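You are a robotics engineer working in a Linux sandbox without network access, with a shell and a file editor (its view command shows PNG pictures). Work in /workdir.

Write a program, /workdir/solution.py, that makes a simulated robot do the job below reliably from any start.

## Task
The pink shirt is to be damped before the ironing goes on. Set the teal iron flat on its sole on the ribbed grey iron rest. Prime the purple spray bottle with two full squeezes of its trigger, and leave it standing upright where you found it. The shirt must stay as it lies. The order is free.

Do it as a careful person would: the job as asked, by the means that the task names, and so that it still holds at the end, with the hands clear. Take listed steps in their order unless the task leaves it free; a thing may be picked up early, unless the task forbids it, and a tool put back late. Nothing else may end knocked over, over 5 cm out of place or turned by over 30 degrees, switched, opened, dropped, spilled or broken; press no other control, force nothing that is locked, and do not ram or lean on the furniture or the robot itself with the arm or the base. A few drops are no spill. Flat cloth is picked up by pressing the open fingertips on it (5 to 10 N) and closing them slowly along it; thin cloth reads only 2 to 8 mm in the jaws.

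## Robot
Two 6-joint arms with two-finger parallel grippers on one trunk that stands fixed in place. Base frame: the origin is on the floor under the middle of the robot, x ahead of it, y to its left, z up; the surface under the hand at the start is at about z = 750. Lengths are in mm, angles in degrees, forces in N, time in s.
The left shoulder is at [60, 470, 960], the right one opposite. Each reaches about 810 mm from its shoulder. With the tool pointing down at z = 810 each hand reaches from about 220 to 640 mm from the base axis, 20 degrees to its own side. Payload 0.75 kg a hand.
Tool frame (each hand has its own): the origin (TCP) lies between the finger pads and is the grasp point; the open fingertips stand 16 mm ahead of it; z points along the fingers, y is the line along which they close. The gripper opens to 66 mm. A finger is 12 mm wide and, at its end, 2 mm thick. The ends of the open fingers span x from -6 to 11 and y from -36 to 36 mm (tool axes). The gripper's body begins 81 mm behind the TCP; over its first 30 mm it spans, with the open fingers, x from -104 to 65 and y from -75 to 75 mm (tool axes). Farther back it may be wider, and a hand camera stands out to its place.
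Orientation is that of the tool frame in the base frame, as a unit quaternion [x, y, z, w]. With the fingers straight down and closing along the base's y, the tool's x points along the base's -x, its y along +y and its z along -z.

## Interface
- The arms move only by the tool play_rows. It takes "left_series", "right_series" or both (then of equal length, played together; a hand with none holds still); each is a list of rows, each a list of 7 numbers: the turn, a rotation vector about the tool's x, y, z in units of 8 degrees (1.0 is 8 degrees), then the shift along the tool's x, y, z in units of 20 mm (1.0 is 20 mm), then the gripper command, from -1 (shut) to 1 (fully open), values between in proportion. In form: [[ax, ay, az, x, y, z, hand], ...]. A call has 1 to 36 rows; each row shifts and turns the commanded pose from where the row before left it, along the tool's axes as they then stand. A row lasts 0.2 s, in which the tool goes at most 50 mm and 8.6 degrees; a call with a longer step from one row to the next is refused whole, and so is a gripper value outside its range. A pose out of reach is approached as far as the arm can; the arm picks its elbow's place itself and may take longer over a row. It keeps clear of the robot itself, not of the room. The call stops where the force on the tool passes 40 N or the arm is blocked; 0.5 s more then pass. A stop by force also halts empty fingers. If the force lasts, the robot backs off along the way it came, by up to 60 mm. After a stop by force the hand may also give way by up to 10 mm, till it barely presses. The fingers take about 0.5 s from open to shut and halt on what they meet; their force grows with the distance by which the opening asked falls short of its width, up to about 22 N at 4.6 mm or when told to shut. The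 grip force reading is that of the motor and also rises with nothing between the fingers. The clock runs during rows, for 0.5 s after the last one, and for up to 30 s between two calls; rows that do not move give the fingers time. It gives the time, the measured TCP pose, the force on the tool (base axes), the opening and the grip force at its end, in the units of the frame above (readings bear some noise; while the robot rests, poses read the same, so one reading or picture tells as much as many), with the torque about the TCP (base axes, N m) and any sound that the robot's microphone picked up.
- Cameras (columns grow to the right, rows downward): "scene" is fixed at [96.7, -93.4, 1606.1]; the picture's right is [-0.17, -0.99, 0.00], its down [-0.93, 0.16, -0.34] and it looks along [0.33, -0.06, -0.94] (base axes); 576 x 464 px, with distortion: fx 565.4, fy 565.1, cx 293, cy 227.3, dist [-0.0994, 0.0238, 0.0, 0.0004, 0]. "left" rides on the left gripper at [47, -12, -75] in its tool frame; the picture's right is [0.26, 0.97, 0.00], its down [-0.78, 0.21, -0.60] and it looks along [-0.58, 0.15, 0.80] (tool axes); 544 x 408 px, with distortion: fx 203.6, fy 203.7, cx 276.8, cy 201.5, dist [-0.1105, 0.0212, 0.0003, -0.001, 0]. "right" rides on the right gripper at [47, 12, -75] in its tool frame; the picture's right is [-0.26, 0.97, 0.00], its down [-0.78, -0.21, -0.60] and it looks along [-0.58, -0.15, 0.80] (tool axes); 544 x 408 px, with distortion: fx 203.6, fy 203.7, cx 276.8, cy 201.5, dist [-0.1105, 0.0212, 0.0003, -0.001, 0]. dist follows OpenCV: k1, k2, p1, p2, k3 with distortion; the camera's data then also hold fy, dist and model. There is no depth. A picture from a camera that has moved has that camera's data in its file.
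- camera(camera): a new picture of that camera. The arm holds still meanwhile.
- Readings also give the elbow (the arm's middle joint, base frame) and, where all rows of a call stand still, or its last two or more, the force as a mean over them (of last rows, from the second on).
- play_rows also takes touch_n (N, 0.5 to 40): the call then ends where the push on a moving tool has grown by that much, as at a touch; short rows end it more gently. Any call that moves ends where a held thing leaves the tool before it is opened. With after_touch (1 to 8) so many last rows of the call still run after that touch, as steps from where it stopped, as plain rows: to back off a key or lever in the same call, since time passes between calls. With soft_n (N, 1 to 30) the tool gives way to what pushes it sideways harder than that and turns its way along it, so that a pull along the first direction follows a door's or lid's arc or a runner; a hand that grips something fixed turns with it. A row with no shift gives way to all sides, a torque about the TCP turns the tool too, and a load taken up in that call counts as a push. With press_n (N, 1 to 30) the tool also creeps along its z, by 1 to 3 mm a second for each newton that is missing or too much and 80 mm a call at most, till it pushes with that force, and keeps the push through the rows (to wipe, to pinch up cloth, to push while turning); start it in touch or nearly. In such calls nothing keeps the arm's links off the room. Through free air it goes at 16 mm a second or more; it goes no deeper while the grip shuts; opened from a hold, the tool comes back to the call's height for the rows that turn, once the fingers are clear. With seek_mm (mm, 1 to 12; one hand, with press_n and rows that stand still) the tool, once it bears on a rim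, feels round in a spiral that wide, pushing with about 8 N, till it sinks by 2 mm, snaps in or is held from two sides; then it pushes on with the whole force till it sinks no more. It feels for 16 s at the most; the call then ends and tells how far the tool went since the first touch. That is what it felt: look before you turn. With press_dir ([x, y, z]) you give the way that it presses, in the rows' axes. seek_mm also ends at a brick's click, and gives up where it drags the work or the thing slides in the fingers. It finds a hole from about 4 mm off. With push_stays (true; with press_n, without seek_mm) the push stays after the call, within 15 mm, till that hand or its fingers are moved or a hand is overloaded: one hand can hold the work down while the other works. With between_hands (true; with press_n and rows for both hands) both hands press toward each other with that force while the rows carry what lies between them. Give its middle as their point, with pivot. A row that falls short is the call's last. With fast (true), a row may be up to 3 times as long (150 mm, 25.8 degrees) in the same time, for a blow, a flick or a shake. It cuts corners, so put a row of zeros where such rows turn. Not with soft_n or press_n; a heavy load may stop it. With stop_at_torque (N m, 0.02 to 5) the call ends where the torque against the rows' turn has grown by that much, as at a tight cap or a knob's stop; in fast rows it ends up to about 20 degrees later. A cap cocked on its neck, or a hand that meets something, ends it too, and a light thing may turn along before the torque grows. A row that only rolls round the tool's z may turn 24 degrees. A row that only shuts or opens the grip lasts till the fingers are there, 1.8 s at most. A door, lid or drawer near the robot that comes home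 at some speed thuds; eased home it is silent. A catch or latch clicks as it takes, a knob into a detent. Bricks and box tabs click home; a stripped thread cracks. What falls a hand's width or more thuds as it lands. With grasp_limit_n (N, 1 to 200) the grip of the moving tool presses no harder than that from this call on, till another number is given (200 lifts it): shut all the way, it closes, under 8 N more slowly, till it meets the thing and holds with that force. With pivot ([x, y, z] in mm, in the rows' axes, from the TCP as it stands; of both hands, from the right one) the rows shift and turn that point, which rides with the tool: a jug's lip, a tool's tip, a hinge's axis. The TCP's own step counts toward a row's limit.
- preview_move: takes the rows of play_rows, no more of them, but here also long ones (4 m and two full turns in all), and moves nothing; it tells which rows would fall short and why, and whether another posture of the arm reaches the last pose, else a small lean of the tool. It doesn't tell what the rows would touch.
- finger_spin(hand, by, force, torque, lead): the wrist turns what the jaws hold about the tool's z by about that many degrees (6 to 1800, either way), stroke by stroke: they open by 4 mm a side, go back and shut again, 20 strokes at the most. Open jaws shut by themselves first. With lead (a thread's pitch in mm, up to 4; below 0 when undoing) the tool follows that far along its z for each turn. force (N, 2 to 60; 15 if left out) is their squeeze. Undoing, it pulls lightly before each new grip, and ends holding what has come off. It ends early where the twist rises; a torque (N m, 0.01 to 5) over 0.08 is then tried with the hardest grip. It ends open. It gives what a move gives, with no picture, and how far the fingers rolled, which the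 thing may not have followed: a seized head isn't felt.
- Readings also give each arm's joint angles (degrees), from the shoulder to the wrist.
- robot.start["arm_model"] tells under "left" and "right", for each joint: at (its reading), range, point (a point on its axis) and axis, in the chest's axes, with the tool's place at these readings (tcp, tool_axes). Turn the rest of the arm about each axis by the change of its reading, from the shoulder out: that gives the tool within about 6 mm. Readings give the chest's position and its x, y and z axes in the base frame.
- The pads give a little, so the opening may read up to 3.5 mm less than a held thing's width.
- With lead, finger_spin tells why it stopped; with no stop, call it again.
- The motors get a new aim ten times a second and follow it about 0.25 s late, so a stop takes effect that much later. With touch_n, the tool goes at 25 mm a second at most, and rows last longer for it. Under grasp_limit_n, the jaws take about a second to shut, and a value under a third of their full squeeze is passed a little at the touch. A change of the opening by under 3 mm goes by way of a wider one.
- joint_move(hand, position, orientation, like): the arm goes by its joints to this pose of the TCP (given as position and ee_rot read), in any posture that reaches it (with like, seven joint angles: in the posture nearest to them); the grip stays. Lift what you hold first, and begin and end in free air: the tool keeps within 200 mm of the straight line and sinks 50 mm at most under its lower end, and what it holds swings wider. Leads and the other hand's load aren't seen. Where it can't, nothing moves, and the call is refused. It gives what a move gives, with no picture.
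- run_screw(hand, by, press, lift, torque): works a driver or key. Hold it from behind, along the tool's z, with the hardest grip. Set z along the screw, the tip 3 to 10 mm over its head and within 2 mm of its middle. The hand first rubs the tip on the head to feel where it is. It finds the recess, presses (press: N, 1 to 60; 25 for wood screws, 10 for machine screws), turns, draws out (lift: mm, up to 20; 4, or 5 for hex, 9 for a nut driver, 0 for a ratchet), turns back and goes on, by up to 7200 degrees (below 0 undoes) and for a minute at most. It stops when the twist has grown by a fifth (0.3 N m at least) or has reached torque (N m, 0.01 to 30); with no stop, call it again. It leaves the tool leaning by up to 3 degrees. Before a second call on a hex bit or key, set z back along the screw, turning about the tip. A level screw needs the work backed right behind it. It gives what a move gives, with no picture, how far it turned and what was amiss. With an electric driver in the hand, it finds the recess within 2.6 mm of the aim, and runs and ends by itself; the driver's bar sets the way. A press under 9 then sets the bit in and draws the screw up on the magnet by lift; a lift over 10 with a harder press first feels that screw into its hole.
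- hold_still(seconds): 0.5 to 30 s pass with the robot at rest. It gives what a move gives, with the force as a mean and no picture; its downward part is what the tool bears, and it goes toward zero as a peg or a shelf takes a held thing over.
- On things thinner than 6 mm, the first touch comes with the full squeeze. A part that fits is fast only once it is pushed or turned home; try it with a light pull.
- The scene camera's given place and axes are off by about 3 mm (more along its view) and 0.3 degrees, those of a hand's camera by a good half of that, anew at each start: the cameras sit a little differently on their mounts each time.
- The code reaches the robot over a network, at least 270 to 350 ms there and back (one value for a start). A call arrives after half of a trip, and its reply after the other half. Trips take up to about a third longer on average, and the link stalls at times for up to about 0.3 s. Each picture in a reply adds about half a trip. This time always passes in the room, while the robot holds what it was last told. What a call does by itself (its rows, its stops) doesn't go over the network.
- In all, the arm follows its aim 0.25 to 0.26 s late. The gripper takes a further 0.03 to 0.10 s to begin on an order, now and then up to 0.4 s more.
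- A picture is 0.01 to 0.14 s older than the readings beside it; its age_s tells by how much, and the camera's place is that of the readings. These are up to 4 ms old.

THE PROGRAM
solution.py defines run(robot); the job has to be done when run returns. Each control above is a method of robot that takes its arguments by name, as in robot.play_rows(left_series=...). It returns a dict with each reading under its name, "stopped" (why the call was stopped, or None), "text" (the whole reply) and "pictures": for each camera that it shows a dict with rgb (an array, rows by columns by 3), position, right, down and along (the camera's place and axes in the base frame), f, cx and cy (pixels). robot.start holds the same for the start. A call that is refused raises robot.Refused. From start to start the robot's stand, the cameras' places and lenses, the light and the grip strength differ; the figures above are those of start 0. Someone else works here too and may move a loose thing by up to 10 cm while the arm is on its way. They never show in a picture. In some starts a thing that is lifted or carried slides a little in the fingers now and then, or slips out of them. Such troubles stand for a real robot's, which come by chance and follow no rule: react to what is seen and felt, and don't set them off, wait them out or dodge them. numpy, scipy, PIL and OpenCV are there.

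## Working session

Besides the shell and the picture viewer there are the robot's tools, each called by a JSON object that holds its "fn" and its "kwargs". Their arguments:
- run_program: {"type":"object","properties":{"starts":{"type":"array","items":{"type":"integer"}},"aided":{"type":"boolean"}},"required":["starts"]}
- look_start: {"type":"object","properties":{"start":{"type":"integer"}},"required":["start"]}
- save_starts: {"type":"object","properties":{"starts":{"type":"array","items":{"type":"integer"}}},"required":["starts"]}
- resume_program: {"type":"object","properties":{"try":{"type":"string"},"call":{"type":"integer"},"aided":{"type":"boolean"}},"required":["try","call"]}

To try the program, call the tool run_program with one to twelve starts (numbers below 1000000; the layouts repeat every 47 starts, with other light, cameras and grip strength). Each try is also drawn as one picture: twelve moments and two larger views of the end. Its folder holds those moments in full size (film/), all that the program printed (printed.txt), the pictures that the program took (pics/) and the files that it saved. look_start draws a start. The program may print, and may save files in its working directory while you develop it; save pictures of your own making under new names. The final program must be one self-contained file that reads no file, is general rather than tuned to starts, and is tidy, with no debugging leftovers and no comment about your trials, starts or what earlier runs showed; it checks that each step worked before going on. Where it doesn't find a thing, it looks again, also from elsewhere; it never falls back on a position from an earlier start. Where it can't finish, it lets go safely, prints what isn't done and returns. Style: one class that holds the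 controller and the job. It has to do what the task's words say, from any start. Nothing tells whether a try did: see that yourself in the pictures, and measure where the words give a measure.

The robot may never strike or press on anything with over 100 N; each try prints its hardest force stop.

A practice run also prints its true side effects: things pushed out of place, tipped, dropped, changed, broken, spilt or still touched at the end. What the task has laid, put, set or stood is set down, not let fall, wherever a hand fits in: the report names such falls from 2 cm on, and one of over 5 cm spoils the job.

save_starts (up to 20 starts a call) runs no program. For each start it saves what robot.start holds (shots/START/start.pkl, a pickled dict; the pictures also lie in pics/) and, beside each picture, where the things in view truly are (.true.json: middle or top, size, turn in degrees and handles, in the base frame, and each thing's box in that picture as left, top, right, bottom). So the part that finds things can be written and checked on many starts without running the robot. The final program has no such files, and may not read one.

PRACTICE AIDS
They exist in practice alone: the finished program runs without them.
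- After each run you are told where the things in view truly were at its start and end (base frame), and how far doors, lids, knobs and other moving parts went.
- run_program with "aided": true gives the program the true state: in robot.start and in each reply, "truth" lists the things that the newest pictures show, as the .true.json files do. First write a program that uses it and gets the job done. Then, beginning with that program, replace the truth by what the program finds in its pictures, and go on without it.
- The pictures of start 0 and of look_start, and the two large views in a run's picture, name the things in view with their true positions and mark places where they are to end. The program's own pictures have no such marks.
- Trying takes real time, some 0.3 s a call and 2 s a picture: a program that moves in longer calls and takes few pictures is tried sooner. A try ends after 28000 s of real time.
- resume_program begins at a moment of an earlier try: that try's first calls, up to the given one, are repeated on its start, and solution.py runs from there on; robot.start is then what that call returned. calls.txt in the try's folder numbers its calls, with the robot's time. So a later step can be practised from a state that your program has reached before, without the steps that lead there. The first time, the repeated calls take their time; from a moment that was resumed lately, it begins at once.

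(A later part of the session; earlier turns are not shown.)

```bash
cd /workdir && ls && cat build.sh && wc -l src/* && cat src/head.py src/arm.py
```

```text
build.sh
dev
pics
runs
shots
solution.py
src
start0
view
#!/bin/bash
cd /workdir; cat src/head.py src/shapes.py src/geom.py src/arm.py src/job.py > dev/G.py
if [ "$1" = final ]; then cp dev/G.py solution.py; else cat dev/G.py dev/wrap.py > solution.py; fi
python -c "import ast;ast.parse(open('solution.py').read())"
   42 src/arm.py
  327 src/geom.py
   22 src/head.py
  290 src/job.py
   55 src/shapes.py
   54 src/shapes_draft.py
  790 total
"""Set the iron flat on its rest and prime the spray bottle with two squeezes of its trigger.

Things are found by fitting coloured shape models to the pictures: the scene camera tells where
they are in the room, and a hand's own camera tells where they are relative to its fingers.
Poses are 4 x 4 matrices; lengths are in mm, angles in degrees.
"""
import itertools

import cv2
import numpy as np
from scipy.interpolate import CubicSpline, make_interp_spline
from scipy.spatial.distance import cdist
from scipy.spatial.transform import Rotation

TABLE = 750
REST_HEIGHT = 11
FULL_OPENING = 66
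ELBOW, WRIST = 3, 5
HAND_BOXES = [((-12, -46, -15), (15, 46, 16)), ((-22, -57, -40), (21, 57, -15)),
              ((-28, -69, -81), (30, 69, -40)), ((-104, -75, -300), (65, 75, -81))]
OTHER, VAGUE, TEAL, PURPLE, WHITE, ORANGE, GREY, BLACK = range(1, 9)



def between(start, end, millimetres, degrees):
    """Poses along the straight way from start to end, no farther apart than this."""
    step = difference(end, start)
    count = int(max(np.linalg.norm(step[:3]) / millimetres, np.linalg.norm(step[3:]) / degrees)) + 1
    return [moved(start, step * (i + 1) / count) for i in range(count)]


def arm_pose(model, joints):
    """The tool's pose at these joint angles, with a point on each joint's axis and that axis."""
    pose, points, axes = np.eye(4), [], []
    for point, axis, angle in zip(np.array(model["point"]), np.array(model["axis"]), joints - model["at"]):
        points.append(carry(pose, point))
        axes.append(pose[:3, :3] @ axis)
        pose = pose @ shift(*point) @ turn(*axis * angle) @ shift(*-point)
    return pose @ frame(model["tcp"], np.transpose(model["tool_axes"])), np.array(points), np.array(axes)


def solve_joints(model, target, joints):
    """Joint angles near these that reach the target with room to spare, or None."""
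    low, high = np.transpose(model["range"])
    for _ in range(20):
        pose, points, axes = arm_pose(model, joints)
        error = difference(target, pose) * [1, 1, 1, 3, 3, 3]
        if np.linalg.norm(error) < 1:
            bent = joints[ELBOW] > 32 and abs(joints[WRIST]) > 12
            return joints if bent and np.all((low == high) | (joints > low + 8) & (joints < high - 8)) else None
        slopes = np.c_[np.radians(np.cross(axes, pose[:3, 3] - points)), 3 * axes]
        step = slopes @ np.linalg.solve(slopes.T @ slopes + 0.05 * np.eye(6), error)
        joints = joints + step * min(1, 20 / np.abs(step).max())
    return None


def hand_clearance(tool, points):
    """The least distance from these points to the gripper and to the way by which it comes in."""
    points = carry(inverse(tool), points)
    return min(np.linalg.norm(points - np.clip(points, low, high), axis=1).min() for low, high in HAND_BOXES)


def surface(shape, pose):
    return carry(pose, shape[0][::5].mean(1))
```

```bash
cd /workdir && cat src/job.py
```

```text
class Setback(Exception):
    """A step did not go as it should."""


class Job:
    DOWN = turn(y=180)
    SIDE = {"left": 1, "right": -1}
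    TRIES = 4

    def __init__(self, robot):
        self.robot = robot
        self.state = robot.start
        self.chest = frame(self.state["chest position"], np.transpose(self.state["chest axes"]))
        self.aim = {hand: self.pose(hand) for hand in self.SIDE}
        self.opening = dict.fromkeys(self.SIDE, FULL_OPENING)
        self.shapes = {"iron": iron_shape(), "bottle": bottle_shape(), "rest": rest_shape()}
        self.places = {}
        self.squeezes = 0

    # Moving

    def pose(self, hand):
        return frame(self.state[hand + "_position"], Rotation.from_quat(self.state[hand + "_ee_rot"]).as_matrix())

    def width(self, hand):
        return self.state[hand + "_width"]

    def rows(self, hand, poses, openings=None):
        rows = []
        for start, end, opening in zip([self.aim[hand]] + poses, poses, openings or [self.opening[hand]] * len(poses)):
            step = difference(inverse(start) @ end, np.eye(4))
            rows.append([*(step[3:] / 8).tolist(), *(step[:3] / 20).tolist(), 2 * opening / FULL_OPENING - 1])
        return rows

    def play(self, hand, poses, openings=None):
        for first in range(0, len(poses), 36):
            part = slice(first, first + 36)
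            rows = self.rows(hand, poses[part], openings and openings[part])
            self.state = self.robot.play_rows(**{hand + "_series": rows})
            self.aim[hand], self.opening[hand] = poses[part][-1], (rows[-1][-1] + 1) * FULL_OPENING / 2
            if self.state["stopped"] or "out of reach" in self.state["text"]:
                self.aim[hand] = self.pose(hand)
                raise Setback(self.state["stopped"] or "a pose was out of reach")

    def go(self, hand, *targets, pace=35):
        poses = [self.aim[hand]]
        for target in targets:
            poses += between(poses[-1], target, pace, min(8, pace / 2))
        self.play(hand, poses[1:])

    def nudge(self, hand, step, pace=8):
        self.go(hand, moved(self.aim[hand], step), pace=pace)

    def settle(self, hand, target, tolerance, pace=8, tries=8):
        """Bring the measured pose to the target, making up for the joints' sag and friction."""
        for attempt in range(tries):
            error = difference(target, self.pose(hand))
            if np.linalg.norm(error[3:]) < 2 and attempt:
                error[3:] = 0
            if np.abs(error[:3]).max() < tolerance and np.linalg.norm(error[3:]) < 2:
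                return
            self.nudge(hand, error * (0.8 if attempt else 1), pace)

    def grip(self, hand, *openings):
        self.play(hand, [self.aim[hand]] * len(openings), list(openings))

    def park(self, hand, x=300, y=490):
        target = shift(x, y * self.SIDE[hand], TABLE + 340) @ self.DOWN
        if np.abs(difference(target, self.aim[hand])).max() > 1:
            self.go(hand, target)

    def can_follow(self, hand, targets):
        """Whether the arm can pass through these poses, well clear of its limits and of the robot itself."""
        model = self.robot.start["arm_model"][hand]
        joints = np.array(self.state[hand + "_joint angles"], float)
        for start, end in zip([self.aim[hand]] + targets, targets):
            for pose in between(start, end, 120, 25):
                joints = solve_joints(model, inverse(self.chest) @ pose, joints)
                if joints is None:
                    return False
        return "short" not in self.robot.preview_move(**{hand + "_series": self.rows(hand, targets)})["text"]

    # Seeing

    def look(self, camera):
        picture = dict(self.robot.camera(camera=camera)["pictures"][camera])
        if camera in self.SIDE:
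            fingers = render(picture, finger_shape(self.width(camera)), self.pose(camera))[0] >= 0
            picture["fingers"] = cv2.dilate(fingers.astype(np.uint8), np.ones((13, 13)))
        return picture

    def overviews(self):
        for x, y in ((300, 490), (230, 600)):
            for hand in self.SIDE:
                self.park(hand, x, y)
            yield self.look("scene")
        for hand, y in itertools.product(self.SIDE, (200, 0)):
            self.go(hand, shift(340, y * self.SIDE[hand], TABLE + 340) @ turn(y=-10) @ self.DOWN)
            picture = self.look(hand)
            self.park(hand)
            yield picture

    def survey(self):
        """Find the iron, the bottle and the rest, looking from one place after another."""
        wanted = {"iron": (TEAL, (20, 20, 6, 5, 5, 10)), "bottle": (PURPLE, (20, 20, 0.1, 0.1, 0.1, 10)),
                  "rest": (GREY, (20, 20, 0.1, 0.1, 0.1, 10))}
        self.places = {}
        for picture in self.overviews():
            for name in wanted.keys() - self.places.keys():
                pose, share = search(picture, self.shapes[name], *wanted[name])
                if share > (0.25 if name == "rest" else 0.45):
                    self.places[name] = pose
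            if len(self.places) == len(wanted):
                return
        raise Setback("could not find the " + " and the ".join(wanted.keys() - self.places.keys()))

    def spot(self, picture, name, guess, reach=40, spread=(15, 15, 15, 3, 3, 4)):
        """Where a thing is according to a hand's picture, in the terms of that hand's readings."""
        pose, share = track(picture, self.shapes[name], guess, spread, reach)
        if share < 0.5:
            raise Setback(f"the {name} is not where it was expected")
        return pose

    # The iron

    def iron_is_set(self):
        iron = inverse(self.places["rest"]) @ self.places["iron"]
        x, y, _ = carry(iron, (5, 0, 0))
        return abs(x) < 20 and abs(y) < 14 and abs(iron[1, 0]) < 0.14 and tilt(iron) < 3.5

    def plan_iron(self):
        """A hand, its grasp on the handle and the iron's way to the rest, all clear of the bottle."""
        iron, rest = self.places["iron"], self.places["rest"]
        bottle = surface(self.shapes["bottle"], self.places["bottle"])
        goals = [rest @ turn(z=yaw) @ shift(-5, 0, REST_HEIGHT) for yaw in (0, 180)]
        goals.sort(key=lambda goal: abs(difference(goal, iron)[5]) - 40 * unit(bottle.mean(0) - goal[:3, 3]) @ goal[:3, 0])
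        leans = sorted(itertools.product(range(-32, 33, 4), range(-44, 45, 4), (0, 180)),
                       key=lambda lean: np.hypot(1.2 * lean[0], lean[1]) + lean[2] / 10)
        hands = sorted(self.SIDE, key=lambda hand: -self.SIDE[hand] * rest[1, 3])
        for goal, hand in itertools.product(goals, hands):
            away = 8 * unit((iron[:3, 3] - bottle.mean(0))[:2])
            lifted = shift(*away, max(goal[2, 3] + 20 - iron[2, 3], 15)) @ iron
            way = [lifted] + between(lifted, shift(z=20) @ goal, 22, 11)
            gaps = [cdist(surface(self.shapes["iron"], pose), bottle).min() for pose in way]
            if min(gaps) < min(gaps[0] - 2, 20):
                continue
            for roll, pitch, flip in leans:
                grasp = shift(-18, 0, 102) @ turn(x=roll) @ turn(y=pitch) @ turn(z=flip + 180) @ self.DOWN
                tools = [pose @ grasp for pose in [iron] + way[::3] + [goal]]
                route = [tools[0] @ shift(z=-120), tools[0], shift(z=45) @ tools[1], *tools[2:], tools[-1] @ shift(z=-100)]
                if min(hand_clearance(tool, bottle) for tool in tools) > 17 and self.can_follow(hand, route):
                    return hand, grasp, way, goal
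        raise Setback("found no way to carry the iron to its rest")

    def take_iron(self, hand, grasp):
        iron = self.places["iron"]
        self.go(hand, shift(z=60) @ iron @ grasp @ shift(z=-120), iron @ grasp @ shift(z=-100))
        for gap in (45, 0):
            iron = self.spot(self.look(hand), "iron", iron)
            self.settle(hand, iron @ grasp @ shift(z=-gap), 2.5, pace=12)
        self.settle(hand, self.spot(self.look(hand), "iron", iron, 20) @ grasp, 2.5)
        self.grip(hand, 44, 36, 0, 0)
        if not self.holds_iron(hand):
            raise Setback("the fingers missed the iron's handle")

    def holds_iron(self, hand):
        return self.opening[hand] == 0 and 20 < self.width(hand) < 42

    def carry_iron(self, hand, grasp, way, goal):
        """Take the iron along its way, low over the table, and line it up with the rest."""
        iron, tool = self.places["iron"], self.pose(hand)
        held = inverse(moved(iron, difference(tool, iron @ grasp) * [1, 1, 1, 0, 0, 0])) @ tool
        offset = difference(tool, iron @ grasp) * [1, 1, 1, 0, 0, 0]
        self.settle(hand, moved(way[0] @ held, offset), 6, tries=6)
        for pose in way[1:]:
            self.settle(hand, moved(pose @ held, offset), 7, tries=3)
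            if not self.holds_iron(hand):
                raise Setback("the iron slipped out of the fingers")
        for _ in range(3):
            guess = moved(self.pose(hand), -offset) @ inverse(held)
            seen, share = track(self.look("scene"), self.shapes["iron"], guess, (12, 12, 3, 4, 4, 4), 14)
            error = difference(way[-1], seen) * [1, 1, 0, 1, 1, 1]
            if share < 0.25 or np.abs(error[:2]).max() > 35 or np.abs(error * [1, 1, 0, 2, 2, 2]).max() < 4:
                break
            target = moved(seen, error) @ inverse(seen) @ self.pose(hand)
            self.settle(hand, target, 2, tries=4)

    def set_down(self, hand):
        """Lower what the hand holds until it is borne from below."""
        for _ in range(20):
            before = self.pose(hand)[2, 3]
            self.nudge(hand, [0, 0, -7, 0, 0, 0], pace=3)
            height = self.pose(hand)[2, 3]
            if before - height < 2.5 and height - self.aim[hand][2, 3] > 10:
                return

    def move_iron(self):
        hand, grasp, way, goal = self.plan_iron()
        try:
            self.take_iron(hand, grasp)
            self.carry_iron(hand, grasp, way, goal)
        finally:
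            if self.holds_iron(hand):
                self.set_down(hand)
                self.go(hand, moved(self.aim[hand], 0.7 * difference(self.pose(hand), self.aim[hand])), pace=5)
                self.grip(hand, 27, 32, 40, 54)
            self.withdraw(hand)

    def withdraw(self, hand):
        if self.opening[hand] < 50:
            self.grip(hand, 54)
        back = self.aim[hand] @ shift(z=-100)
        self.go(hand, back, pace=12)
        self.opening[hand] = FULL_OPENING
        self.go(hand, shift(z=max(TABLE + 270 - back[2, 3], 0)) @ back)
        self.park(hand)

    # The bottle

    @staticmethod
    def straddle(side, pitch, gap, height, lead=15):
        """The tool in the bottle's axes: one finger behind the neck, the other before the trigger."""
        return (shift(lead, 0, height) @ turn(z=side * (5 - 90)) @ turn(y=90 + pitch)) @ shift(z=-gap)

    def plan_bottle(self):
        bottle = self.places["bottle"]
        iron = surface(self.shapes["iron"], self.places["iron"])
        hands = sorted(self.SIDE, key=lambda hand: -self.SIDE[hand] * (bottle[1, 3] - self.places["iron"][1, 3]))
        for pitch, hand, side in itertools.product((0, 12, 24), hands, (1, -1)):
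            route = [bottle @ self.straddle(side, pitch, gap, height) for gap, height in ((130, 250), (110, 150), (-15, 150))]
            if self.can_follow(hand, route):
                return hand, side, pitch
        raise Setback("found no way to reach the trigger")

    def prime_bottle(self):
        hand, side, pitch = self.plan_bottle()
        bottle = self.places["bottle"]
        offsets = []

        def target(gap, height, lead=15):
            jaws = np.median(offsets, 0) if offsets else np.zeros(3)
            return bottle @ self.straddle(side, pitch, gap, height, lead) @ shift(*-jaws)

        self.go(hand, target(130, 250), target(110, 150))
        try:
            for gap, tolerance in ((65, 3), (35, 1.5), (35, 1.2), (-1, 1.5), (-1, 1.2)):
                picture = self.look(hand)
                if gap > 0:
                    fingers, share = fit(dict(picture, fingers=0 * picture["fingers"]), finger_shape(self.width(hand)),
                                         self.pose(hand), (1.5, 1.5, 2, 0.1, 0.1, 0.1))
                    if share > 0.4:
                        offsets.append(carry(inverse(self.pose(hand)), fingers[:3, 3]))
                bottle = self.spot(picture, "bottle", bottle)
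                self.settle(hand, target(gap, 149, 14.5), tolerance, pace=6)
            self.settle(hand, target(-1, 160, 14.5), 1.2, pace=3)
            while self.squeezes < 2:
                self.spot(self.look(hand), "bottle", bottle)
                back = moved(self.aim[hand], np.r_[-7 * bottle[:3, 0], 0, 0, 0])
                here = self.aim[hand]
                self.play(hand, between(here, back, 1.2, 8) + [back] * 2, [62, 58.5, 55, 51.5, 48, 44, 36, 0])
                shut = self.width(hand)
                self.look(hand)
                self.play(hand, between(back, here, 1.2, 8) + [here] * 2, [46, 49.5, 53, 56.5, 60, 63, 66, 66])
                if not 40 < shut < 53:
                    raise Setback("the trigger did not go home")
                self.squeezes += 1
            self.look(hand)
            self.settle(hand, target(-1, 148, 15.5), 2, pace=3)
        finally:
            self.withdraw(hand)

    def work(self):
        for attempt in range(2 * self.TRIES):
            try:
                self.survey()
                if not self.iron_is_set() and attempt < self.TRIES:
                    self.move_iron()
                elif self.squeezes < 2:
                    self.prime_bottle()
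                else:
                    break
            except (Setback, self.robot.Refused) as trouble:
                print("Setback:", trouble)
        print("done", self.iron_is_set(), self.squeezes)


def run(robot):
    Job(robot).work()
```

```bash
cd /workdir && cat src/shapes.py src/geom.py dev/wrap.py
```

```text
# A loft is the left half of a part, as curves of (x, y, z) points, with the colour between each
# curve and the next. The iron's x runs to its nose, the bottle's to its nozzle; z is up from the foot.
IRON_BODY = [
    [(-78, 0, 0), (-35, 0, 0), (10, 0, 0), (55, 0, 0), (90, 0, 0), (120, 0, 0)],
    [(-78, 47, 0), (-35, 51, 0), (10, 49, 0), (55, 37, 0), (90, 20, 0), (120, 0, 0)],
    [(-78, 49, 6), (-35, 53, 7), (10, 49, 5), (55, 37, 4), (92, 20, 5), (122, 0, 6)],
    [(-78, 51, 12), (-35, 53, 15), (11, 51, 16), (55, 40, 17), (91, 24, 17), (123, 0, 18)],
    [(-78, 50, 16), (-35, 53, 19), (10, 48, 27), (53, 35, 29), (85, 20, 31), (113, 0, 32)],
    [(-78, 47, 20), (-35, 48, 27), (9, 39, 32), (48, 26, 35), (72, 14, 37), (92, 0, 36)],
    [(-78, 44, 45), (-35, 40, 46), (10, 30, 46), (45, 26, 48), (69, 21, 49), (85, 0, 48)],
    [(-78, 0, 54), (-35, 0, 54), (10, 0, 54), (45, 0, 54), (68, 0, 54), (84, 0, 54)],
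]
IRON_HANDLE = [
    [(-118, 0, 90), (-80, 0, 88), (-30, 0, 91), (15, 0, 88), (45, 0, 81), (62, 0, 76), (72, 0, 75)],
    [(-118, 12, 90), (-80, 12, 91), (-30, 12, 94), (15, 13, 91), (45, 14, 83), (62, 10, 77), (72, 0, 76)],
    [(-118, 20, 93), (-80, 17, 101), (-30, 15, 104), (15, 17, 102), (46, 18, 94), (64, 12, 82), (71, 0, 79)],
    [(-118, 18, 98), (-80, 15, 110), (-30, 14, 111), (15, 16, 108), (46, 16, 101), (64, 13, 87), (70, 0, 82)],
    [(-118, 10, 104), (-80, 9, 113), (-30, 10, 114), (15, 12, 112), (45, 10, 106), (63, 9, 93), (70, 0, 84)],
    [(-118, 0, 105), (-80, 0, 114), (-30, 0, 117), (15, 0, 115), (46, 0, 108), (63, 0, 95), (70, 0, 86)],
]
IRON_POST = [
    [(32, 0, 52), (30, 0, 82)], [(38, 24, 48), (34, 15, 82)],
    [(66, 14, 48), (60, 12, 77)], [(87, 0, 48), (73, 0, 75)],
]
IRON_REAR = [
    [(-116, 0, 15), (-78, 0, 15)], [(-116, 46, 15), (-78, 48, 18)], [(-116, 39, 48), (-78, 44, 46)],
    [(-114, 19, 93), (-78, 15, 92)], [(-114, 0, 92), (-78, 0, 92)],
]
IRON_HEEL = [
    [(-122, 0, 11), (-116, 0, 11)], [(-124, 50, 13), (-115, 49, 12)], [(-123, 41, 49), (-113, 40, 48)],
    [(-124, 19, 98), (-116, 20, 99)], [(-124, 0, 97), (-116, 0, 97)],
]
IRON_CORD_GUARD = [
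    [(-122, 0, 94), (-168, 0, 88)], [(-122, 6, 100), (-168, 4, 92)], [(-122, 0, 106), (-168, 0, 96)],
]
# A lathe is a stack of rounded rings, each (z, half length, half width, squareness).
BOTTLE_BODY = [(0, 39, 25, 2.6), (8, 40, 26, 3), (62, 40.5, 26, 3), (80, 40, 25, 2.9), (103, 29.5, 19.5, 2.7),
               (123, 19, 16.5, 2.4), (139, 13.2, 13.2, 2), (161, 13, 13, 2)]
BOTTLE_COLLAR = [(161, 16.3, 16.3, 2), (180, 16, 16, 2)]
BOTTLE_STEM = [(180, 9.7, 9.7, 2), (192, 9.2, 9.2, 2)]
# A slab is a row of cuts through a flat part, each two (x, z) points and the half width.
BOTTLE_HEAD = [((-38.5, 183), (-39.5, 185.5), 11.3), ((-32.5, 180.5), (-32, 208), 11.3),
               ((-25.5, 185), (-29, 215), 11.3), ((-15.5, 191), (-20.5, 220), 11.3),
               ((13.5, 193), (12.5, 221.5), 11.3), ((45, 202.5), (44.5, 222.5), 11.3)]
BOTTLE_NOZZLE = [((44, 204.5), (44, 219), 7.7), ((59, 204.5), (59, 219), 7.7)]
BOTTLE_TRIGGER = [((39, 151), (43.6, 151.5), 6.4), ((40.3, 170.5), (48.6, 170.7), 6.4), ((33, 199), (41, 200), 6.4)]
REST_SLAB = [((-125, 0), (-125, 11), 65), ((125, 0), (125, 11), 65)]
# One finger of the shut gripper in tool axes, as cuts of four corners from the tip backward.
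FINGER = [
    [(-1.4, 0, 15.6), (8.6, 0, 15.6), (8.4, 2.3, 15.6), (-1.4, 2, 15.6)],
    [(-21.6, 5.4, -42), (19.1, 5.1, -42), (20.5, 25, -42), (-10, 22, -42)],
    [(-26, 6.5, -56), (29, 6.5, -56), (29, 32, -56), (-12, 32, -56)],
    [(-20, 7, -66), (24, 7, -66), (24, 36, -66), (-12, 36, -66)],
    [(-14, 7, -80), (22, 7, -80), (22, 36, -80), (-12, 36, -80)],
]


def unit(v):
    return np.asarray(v, float) / np.linalg.norm(v)


def ramp(x, low, high):
    return np.clip((x - low) / (high - low), 0, 1)


def shift(x=0.0, y=0.0, z=0.0):
    pose = np.eye(4)
    pose[:3, 3] = x, y, z
    return pose


def turn(x=0.0, y=0.0, z=0.0):
    pose = np.eye(4)
    pose[:3, :3] = Rotation.from_rotvec([x, y, z], degrees=True).as_matrix()
    return pose


def frame(place, axes):
    pose = shift(*place)
    pose[:3, :3] = Rotation.from_matrix(axes).as_matrix()
    return pose


def inverse(pose):
    return np.linalg.inv(pose)


def carry(pose, points):
    return np.asarray(points, float) @ pose[:3, :3].T + pose[:3, 3]


def heading(pose):
    return np.degrees(np.arctan2(pose[1, 0], pose[0, 0]))


def tilt(pose):
    return np.degrees(np.arccos(np.clip(pose[2, 2], -1, 1)))


def difference(pose, start):
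    """The shift and the turn, in base axes, that take start to pose."""
    rotation = Rotation.from_matrix(pose[:3, :3] @ start[:3, :3].T)
    return np.r_[pose[:3, 3] - start[:3, 3], rotation.as_rotvec(degrees=True)]


def moved(pose, step):
    """The pose after a step of the kind that difference() gives."""
    result = turn(*step[3:]) @ pose
    result[:3, 3] = pose[:3, 3] + step[:3]
    return result


def skin(grid, colours):
    """Outward-facing quads over a grid of closed rings, with both ends capped."""
    caps = [[ring.mean(0) + (ring - ring.mean(0)) * k for k in (0, 0.4, 0.75)] for ring in grid[[0, -1]]]
    grid = np.concatenate([caps[0], grid, caps[1][::-1]])
    quads = np.stack([grid[:-1, :-1], grid[1:, :-1], grid[1:, 1:], grid[:-1, 1:]], 2)
    colours = np.broadcast_to(colours, quads.shape[:2]).ravel()
    quads = quads.reshape(-1, 4, 3)
    volume = np.sum(np.cross(quads[:, 2] - quads[:, 0], quads[:, 3] - quads[:, 1]) * quads.mean(1))
    return (quads if volume > 0 else quads[:, ::-1]), colours


def divide(rows, parts, smooth=False):
    """Put further rows between each row and the next."""
    at = np.arange(len(rows))
    curve = CubicSpline(at, rows) if smooth else make_interp_spline(at, rows, k=1)
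    return curve(np.linspace(0, at[-1], at[-1] * parts + 1))


def loft(curves, colours, along, around, smooth=False):
    half = divide(divide(np.array(curves, float), around).swapaxes(0, 1), along, smooth)
    colours = np.repeat(np.broadcast_to(colours, len(curves) - 1), around)
    return skin(np.concatenate([half, half[:, -2::-1] * [1, -1, 1]], 1), np.r_[colours, colours[::-1]])


def lathe(rings, colour, along):
    z, length, width, power = divide(np.array(rings, float), along).T[:, :, None]
    angle = np.linspace(0, 2 * np.pi, 29)
    radius = (np.abs(np.cos(angle)) ** power + np.abs(np.sin(angle)) ** power) ** (-1 / power)
    return skin(np.stack([length * radius * np.cos(angle), width * radius * np.sin(angle), z + 0 * angle], 2), colour)


def slab(cuts, colour, along, around):
    curves = [[(cut[end][0], cut[2] * out, cut[end][1]) for cut in cuts]
              for end, out in ((0, 0), (0, 1), (1, 1), (1, 0))]
    return loft(curves, colour, along, around)


def join(*parts):
    return tuple(np.concatenate(column) for column in zip(*parts))


def iron_shape():
    return join(loft(IRON_BODY, [OTHER, OTHER, TEAL, TEAL, TEAL, OTHER, OTHER], 5, 2, True),
                loft(IRON_HANDLE, [OTHER, OTHER, TEAL, TEAL, TEAL], 5, 1, True),
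                loft(IRON_POST, OTHER, 3, 2), loft(IRON_REAR, OTHER, 4, 4),
                loft(IRON_HEEL, TEAL, 1, 4), loft(IRON_CORD_GUARD, VAGUE, 4, 1))


def bottle_shape():
    return join(lathe(BOTTLE_BODY, PURPLE, 3), lathe(BOTTLE_COLLAR, ORANGE, 3), lathe(BOTTLE_STEM, ORANGE, 3),
                slab(BOTTLE_HEAD, [OTHER, WHITE, WHITE], 4, 3), slab(BOTTLE_NOZZLE, ORANGE, 2, 2),
                slab(BOTTLE_TRIGGER, ORANGE, 4, 1))


def rest_shape():
    return slab(REST_SLAB, GREY, 16, 4)


def finger_shape(opening):
    rings = np.array(FINGER, float)[:, [0, 1, 2, 3, 0]] + [0, opening / 2, 0]
    grid = divide(divide(rings.swapaxes(0, 1), 3).swapaxes(0, 1), 6)
    colours = np.where(np.arange(len(grid) + 5) < 8, BLACK, VAGUE)[:, None]
    return join(skin(grid, colours), skin(grid * [1, -1, 1], colours))


def likeness(rgb, colour):
    """How far pixels have this colour, from 1 down to -1 for what may plainly border on it."""
    red, green, blue = np.moveaxis(np.asarray(rgb, np.float32), -1, 0)
    top = np.maximum(np.maximum(red, green), blue) + 10
    low = np.minimum(np.minimum(red, green), blue)
    if colour == GREY:
        grey = ramp((blue - red) / top, -0.15, -0.05) * ramp(low / top, 0.4, 0.55) * ramp(top, 35, 55)
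        return grey * ramp(top, 235, 215) - ramp((red - blue) / top, 0.12, 0.3)
    if colour == TEAL:
        share = ramp((np.minimum(green, blue) - red) / top, 0.18, 0.38)
    elif colour == PURPLE:
        share = (ramp((blue - green) / top, 0.05, 0.2) * ramp((red - green) / top, 0.02, 0.1)
                 * ramp(low / top, 0.7, 0.58))
    elif colour == BLACK:
        share = ramp(top - low, 50, 32) * ramp(top, 170, 120)
    elif colour == WHITE:
        share = ramp(low / top, 0.62, 0.78) * ramp(top, 80, 130)
    else:
        share = ramp((red - blue) / top, 0.3, 0.5) * ramp(green / top, 0.35, 0.5)
    return 2 * share - 1


def camera_pose(picture):
    return frame(picture["position"], np.column_stack([picture["right"], picture["down"], picture["along"]]))


def project(picture, points):
    seen = carry(inverse(camera_pose(picture)), points)
    x, y = np.moveaxis(np.clip(seen[..., :2] / np.maximum(seen[..., 2:], 1), -4, 4), -1, 0)
    k1, k2, p1, p2, k3 = picture["dist"]
    r = x * x + y * y
    radial = 1 + r * (k1 + r * (k2 + r * k3))
    return np.stack([picture["cx"] + picture["f"] * (x * radial + 2 * p1 * x * y + p2 * (r + 2 * x * x)),
                     picture["cy"] + picture["fy"] * (y * radial + 2 * p2 * x * y + p1 * (r + 2 * y * y))], -1)


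def sight_lines(picture, pixels):
    lens = np.array([[picture["f"], 0, picture["cx"]], [0, picture["fy"], picture["cy"]], [0, 0, 1]])
    flat = cv2.undistortPointsIter(np.asarray(pixels, float).reshape(-1, 1, 2), lens, np.array(picture["dist"]),
                                   None, None, (cv2.TERM_CRITERIA_COUNT, 30, 0)).reshape(-1, 2)
    lines = np.c_[flat, np.ones(len(flat))] @ camera_pose(picture)[:3, :3].T
    return lines / np.linalg.norm(lines, axis=1, keepdims=True)


def sample(picture, pixels):
    pixels = pixels.astype(np.float32)
    return cv2.remap(picture["rgb"].astype(np.float32), pixels[..., 0], pixels[..., 1], cv2.INTER_LINEAR,
                     borderMode=cv2.BORDER_REPLICATE)


def render(picture, shape, pose, zoom=1):
    """For each pixel the number of the quad seen there (-1 for none); also each quad's distance."""
    quads = carry(pose, shape[0])
    offset = quads.mean(1) - picture["position"]
    distance = np.linalg.norm(offset, axis=1)
    facing = np.sum(np.cross(quads[:, 2] - quads[:, 0], quads[:, 3] - quads[:, 1]) * offset, 1) < 0
    shown = np.flatnonzero(facing & (offset @ picture["along"] > 0.35 * distance + 5))
    shown = shown[np.argsort(-distance[shown])]
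    corners = np.rint(((project(picture, quads[shown]) + 0.5) * zoom - 0.5) * 16).astype(np.int32)
    canvas = np.full(np.multiply(picture["rgb"].shape[:2], zoom), -1, np.int16)
    for number, polygon in zip(shown.tolist(), corners):
        cv2.fillConvexPoly(canvas, polygon, number, cv2.LINE_8, 4)
    return canvas, distance


def outline(picture, shape, pose, zoom=3):
    """Points on the borders of the shape's colours: pixel, outward normal, place, colour and quad."""
    canvas, distance = render(picture, shape, pose, zoom)
    paint = np.r_[shape[1], 0].astype(np.uint8)[canvas]
    distance = np.r_[distance, np.inf]
    limit = np.array(canvas.shape[::-1]) - 1
    rows = [np.zeros((0, 6))]
    for colour in set(shape[1].tolist()) - {OTHER, VAGUE}:
        mask = cv2.morphologyEx((paint == colour).astype(np.uint8), cv2.MORPH_OPEN, np.ones((3, 3)))
        for chain in cv2.findContours(mask, cv2.RETR_LIST, cv2.CHAIN_APPROX_NONE)[0]:
            chain = chain[:, 0]
            tangent = (np.roll(chain, -2 * zoom, 0) - np.roll(chain, 2 * zoom, 0))[::3 * zoom]
            chain, span = chain[::3 * zoom], np.linalg.norm(tangent, axis=1, keepdims=True)
            normal = tangent[:, ::-1] * [-1, 1] / np.maximum(span, 1)
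            x, y = np.clip(np.rint(chain + 2 * zoom * normal), 0, limit).astype(int).T
            quad = canvas[chain[:, 1], chain[:, 0]]
            good = ((span[:, 0] > 3.4 * zoom) & ~np.isin(paint[y, x], (colour, VAGUE))
                    & np.all((chain > 4 * zoom) & (chain < limit - 4 * zoom), 1))
            quad = np.where(distance[canvas[y, x]] < distance[quad] - 8, canvas[y, x], quad)
            rows.append(np.c_[(chain + 0.5) / zoom - 0.5, normal, np.full(len(quad), colour), quad][good])
    rows = np.concatenate(rows)
    if "fingers" in picture:
        rows = rows[picture["fingers"][rows[:, 1].astype(int), rows[:, 0].astype(int)] == 0]
    pixel, quad = rows[:, :2], rows[:, 5].astype(int)
    place = picture["position"] + sight_lines(picture, pixel) * distance[quad, None] if len(rows) else rows[:, :3]
    return pixel, rows[:, 2:4], place, rows[:, 4].astype(int), quad


def find_edges(picture, pixel, normal, colour, reach):
    """How far along each normal that colour really ends, and whether such an edge was seen."""
    steps = np.arange(-reach - 3, reach + 3.1, 0.5)
    strip = sample(picture, pixel[:, None] + steps[:, None] * normal[:, None])
    like = np.zeros(strip.shape[:2])
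    for each in set(colour.tolist()):
        like[colour == each] = likeness(strip[colour == each], each)
    slope = np.linalg.norm(strip[:, 2:] - strip[:, :-2], axis=2)
    inside = np.maximum(like[:, :-12], like[:, 3:-9])
    outside = np.minimum(like[:, 12:], like[:, 9:-3])
    contrast = ramp(np.linalg.norm(strip[:, 9:-3] - strip[:, 3:-9], axis=2), 25, 70)
    contrast *= np.isin(colour, (WHITE, ORANGE))[:, None]
    fitting = ramp(inside, -0.2, 0.6) * np.maximum(ramp(-outside, -0.2, 0.6), 0.7 * contrast)
    score = fitting * np.sqrt(slope[:, 5:-5]) * np.exp(-(steps[6:-6] / reach) ** 2)
    best, row = score.argmax(1), np.arange(len(pixel))
    near = best[:, None] + 5 + np.arange(-3, 4)
    weight = slope[row[:, None], near] ** 2 + 1e-6
    offset = np.sum(weight * steps[near + 1], 1) / weight.sum(1)
    return offset, (fitting[row, best] > 0.4) & (slope[row, best + 5] > 5)


def edge_slopes(picture, normal, place, centre):
    """Pixels by which each edge point goes outward for each part of a step of the pose."""
    along = np.stack([np.sum((project(picture, place + axis) - project(picture, place - axis)) * normal, 1)
                      for axis in np.eye(3) / 2], 1)
    return np.c_[along, np.radians(np.cross(place - centre, along))]


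def fit(picture, shape, guess, spread, reaches=(10, 7, 4, 3, 2.5), start=None):
    """The pose near guess (give or take spread) that matches the picture, and the share of edges met."""
    pose = guess if start is None else start
    prior = 1 / np.broadcast_to(spread, 6) ** 2.0
    share = 0.0
    for reach in reaches:
        pixel, normal, place, colour, _ = outline(picture, shape, pose, 3 if reach < 5 else 2)
        if len(pixel) < 15:
            return pose, 0.0
        offset, seen = find_edges(picture, pixel, normal, colour, reach)
        slopes = edge_slopes(picture, normal, place, pose[:3, 3])
        drift, step = difference(pose, guess), np.zeros(6)
        for scale in np.geomspace(reach, max(0.6, reach / 5), 6):
            weight = seen / (1 + ((offset - slopes @ step) / scale) ** 2) ** 2 / (2 * scale) ** 2
            step = np.linalg.solve(slopes.T * weight @ slopes + np.diag(prior), slopes.T * weight @ offset - prior * drift)
        pose = moved(pose, step)
        share = np.mean((seen & (np.abs(offset - slopes @ step) < 1.2))[colour != ORANGE])
    return pose, share


def colour_map(picture, colour):
    """The likeness of each pixel to a colour; nothing is known of what the fingers hide."""
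    maps = picture.setdefault("maps", {})
    if colour not in maps:
        like = likeness(cv2.GaussianBlur(picture["rgb"], (0, 0), 0.8), colour)
        maps[colour] = cv2.GaussianBlur(like, (0, 0), 1.2) * (1 - picture.get("fingers", 0))
    return maps[colour]


def slide(picture, shape, pose, reach, level=False):
    """The pose shifted by up to reach pixels (level, or across the view) to suit the colours, and how well."""
    pixel, normal, place, colour, _ = outline(picture, shape, pose, 2)
    if len(pixel) < 15:
        return pose, 0.0
    steps = np.arange(-reach, reach + 1, 2)
    score = np.zeros((len(steps), len(steps)))
    for each in set(colour.tolist()):
        like = np.pad(colour_map(picture, each), reach + 8)
        for depth, sign in ((-4, 1), (-1.5, 1), (2, -1), (5, -1)):
            for x, y in np.rint(pixel + depth * normal + 8)[colour == each].astype(int):
                score += sign * like[y:y + 2 * reach + 1:2, x:x + 2 * reach + 1:2]
    row, column = np.unravel_index(score.argmax(), score.shape)
    middle = place.mean(0)
    line = sight_lines(picture, project(picture, middle) + steps[[column, row]])[0]
    offset = middle - picture["position"]
    depth = offset[2] / min(line[2], -0.1) if level else np.linalg.norm(offset)
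    return shift(*(line * depth - offset)) @ pose, score.max() / (4 * len(pixel))


def track(picture, shape, guess, spread, reach):
    """Like fit, for a guess that may be reach pixels off; the spread counts from the shape's middle."""
    middle = shape[0].mean((0, 1))
    shape, guess = (shape[0] - middle, shape[1]), guess @ shift(*middle)
    pose, share = fit(picture, shape, guess, spread, start=slide(picture, shape, guess, reach)[0])
    pose, share = fit(picture, shape, pose, spread, reaches=(6, 4, 3, 2.5))
    return pose @ shift(*-middle), share


def search(picture, shape, colour, spread):
    """Look all over a picture for a shape that stands on the table: its pose and the share of edges met."""
    like = np.maximum(colour_map(picture, colour), 0)
    if colour == GREY:
        brightness = np.log(cv2.GaussianBlur(picture["rgb"].mean(2), (0, 0), 0.8) + 20)
        like = like * np.minimum(np.hypot(*np.gradient(brightness)), 0.04)
    like = cv2.GaussianBlur(like, (0, 0), 18)
    height = TABLE + shape[0][shape[1] == colour][..., 2].mean()
    trials = []
    while like.max() > 0 and len(trials) < 72:
        pixel = np.unravel_index(like.argmax(), like.shape)[::-1]
        like[like < 0.2 * like.max()] = 0
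        cv2.circle(like, tuple(map(int, pixel)), 50, 0, -1)
        line = sight_lines(picture, pixel)[0]
        x, y, _ = picture["position"] + line * (height - picture["position"][2]) / min(line[2], -0.1)
        if 150 < x < 850 and abs(y) < 600:
            trials += [slide(picture, shape, shift(x, y, TABLE) @ turn(z=yaw), 36, True) for yaw in range(0, 360, 15)]
    trials.sort(key=lambda trial: -trial[1] * in_view(picture, shape, trial[0]))
    fits = [fit(picture, shape, fit(picture, shape, pose, spread)[0], spread) for pose, _ in trials[:4]]
    return max([(pose, share * in_view(picture, shape, pose)) for pose, share in fits],
               key=lambda result: result[1], default=(None, 0.0))


def in_view(picture, shape, pose):
    pixels = project(picture, surface(shape, pose))
    return np.mean(np.all((pixels > 0) & (pixels < picture["rgb"].shape[1::-1]), 1))


# ---- development wrapper ----
import pickle, time, sys
np.set_printoptions(precision=1, suppress=True, linewidth=200)
LOG = []; EV = []
def _where():
    f = sys._getframe(2); names = []
    while f and len(names) < 4:
        if f.f_code.co_name not in ("play", "go", "nudge", "look", "wrapped", "work", "run", "_run", "grip"): names.append(f.f_code.co_name)
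        if f.f_code.co_name == "work": break
        f = f.f_back
    return "<".join(names)
def _truth(r):
    T = {t["name"]: t for t in r.get("truth", [])}; out = ""
    for n, k in (("iron", "I"), ("linen spray", "B"), ("silicone iron rest", "R")):
        if n in T: t = T[n]; out += f" {k}{[int(x) for x in t['centre']]} y{t['yaw']:.0f} t{t['tilt']}" + (f" z{t['foot_top_z'][0]:.0f}" if k == "I" else "")
    if "linen spray trigger" in T: out += f" trig {T['linen spray trigger']['now']}"
    return out
class Proxy:
    def __init__(s, r): s.r = r; s.start = r.start; s.Refused = r.Refused; s.state = r.start
    def play_rows(s, **k):
        r = s.state = s.r.play_rows(**k); h = "left" if "left_series" in k else "right"
        extra = [l for l in r["text"].split("\n") if not l.startswith(("left_", "right_", "chest", "time", "left joints", "right joints", "stops so far"))]
        print(f"  . {r['time']:.1f} {_where()} {h[0]} n{len(k[h + '_series'])}", np.array(r[h + "_position"]), "F", np.array(r[h + "_contact_force"]).round().astype(int), "w", r[h + "_width"], r[h + "_grasp_force"], np.delete(r[h + "_joint angles"], 2), _truth(r), extra or "")
        return r
    def camera(s, camera):
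        r = s.r.camera(camera=camera); LOG.append((_where(), camera, r, {k: v for k, v in s.state.items() if k != "pictures"}))
        print("PIC", len(LOG) - 1, camera, _where(), _truth(r)); return r
    def preview_move(s, **k):
        r = s.r.preview_move(**k); print("PREVIEW", r["text"][:300].replace("\n", " | ")); return r
    def __getattr__(s, n): return getattr(s.r, n)
def _p(T): return f"{T[:3, 3]} yaw {heading(T):.1f} tilt {tilt(T):.1f}"
def _hook(name, show, owner=None):
    f = getattr(owner, name) if owner else globals()[name]
    def wrapped(*a, **k):
        out = f(*a, **k); show(out, *a, **k); return out
    setattr(owner, name, wrapped) if owner else globals().__setitem__(name, wrapped)
def _tr(out, p, shape, guess, *a, **k):
    EV.append((len(LOG) - 1, len(shape[0]), guess, out)); print("   track", _p(out[0]), f"share {out[1]:.2f} change", difference(out[0], guess))
    if "fingers" in p and len(shape[0]) == len(J.shapes["bottle"][0]):
        off = getattr(J, "jaws", {}).get(LOG[-1][1], np.zeros(3)); rel = inverse(out[0]) @ J.pose(LOG[-1][1]) @ shift(*off)
        print("      jaws in bottle", difference(rel, turn(z=-90) @ turn(y=90)), "off", off)
def _se(out, p, shape, colour, *a, **k):
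    EV.append((len(LOG) - 1, len(shape[0]), None, out)); print("   search", colour, _p(out[0]) if out[0] is not None else None, f"share {out[1]:.2f}")
_hook("track", _tr); _hook("search", _se)
_hook("settle", lambda out, s, hand, target, *a, **k: print("   settled", difference(target, s.pose(hand)), "lag", difference(s.aim[hand], s.pose(hand))), Job)
_hook("plan_iron", lambda out, s: print("PLAN", out[0], Rotation.from_matrix((out[1] @ inverse(s.DOWN))[:3, :3]).as_euler("XYZ", degrees=True), len(out[2]), _p(out[3])), Job)
_hook("plan_bottle", lambda out, s: print("PLAN", out), Job)
def run(robot):
    global J
    try:
        J = Job(Proxy(robot)); J.work()
    finally:
        pickle.dump(LOG, open("log.pkl", "wb")); pickle.dump(EV, open("ev.pkl", "wb"))
```

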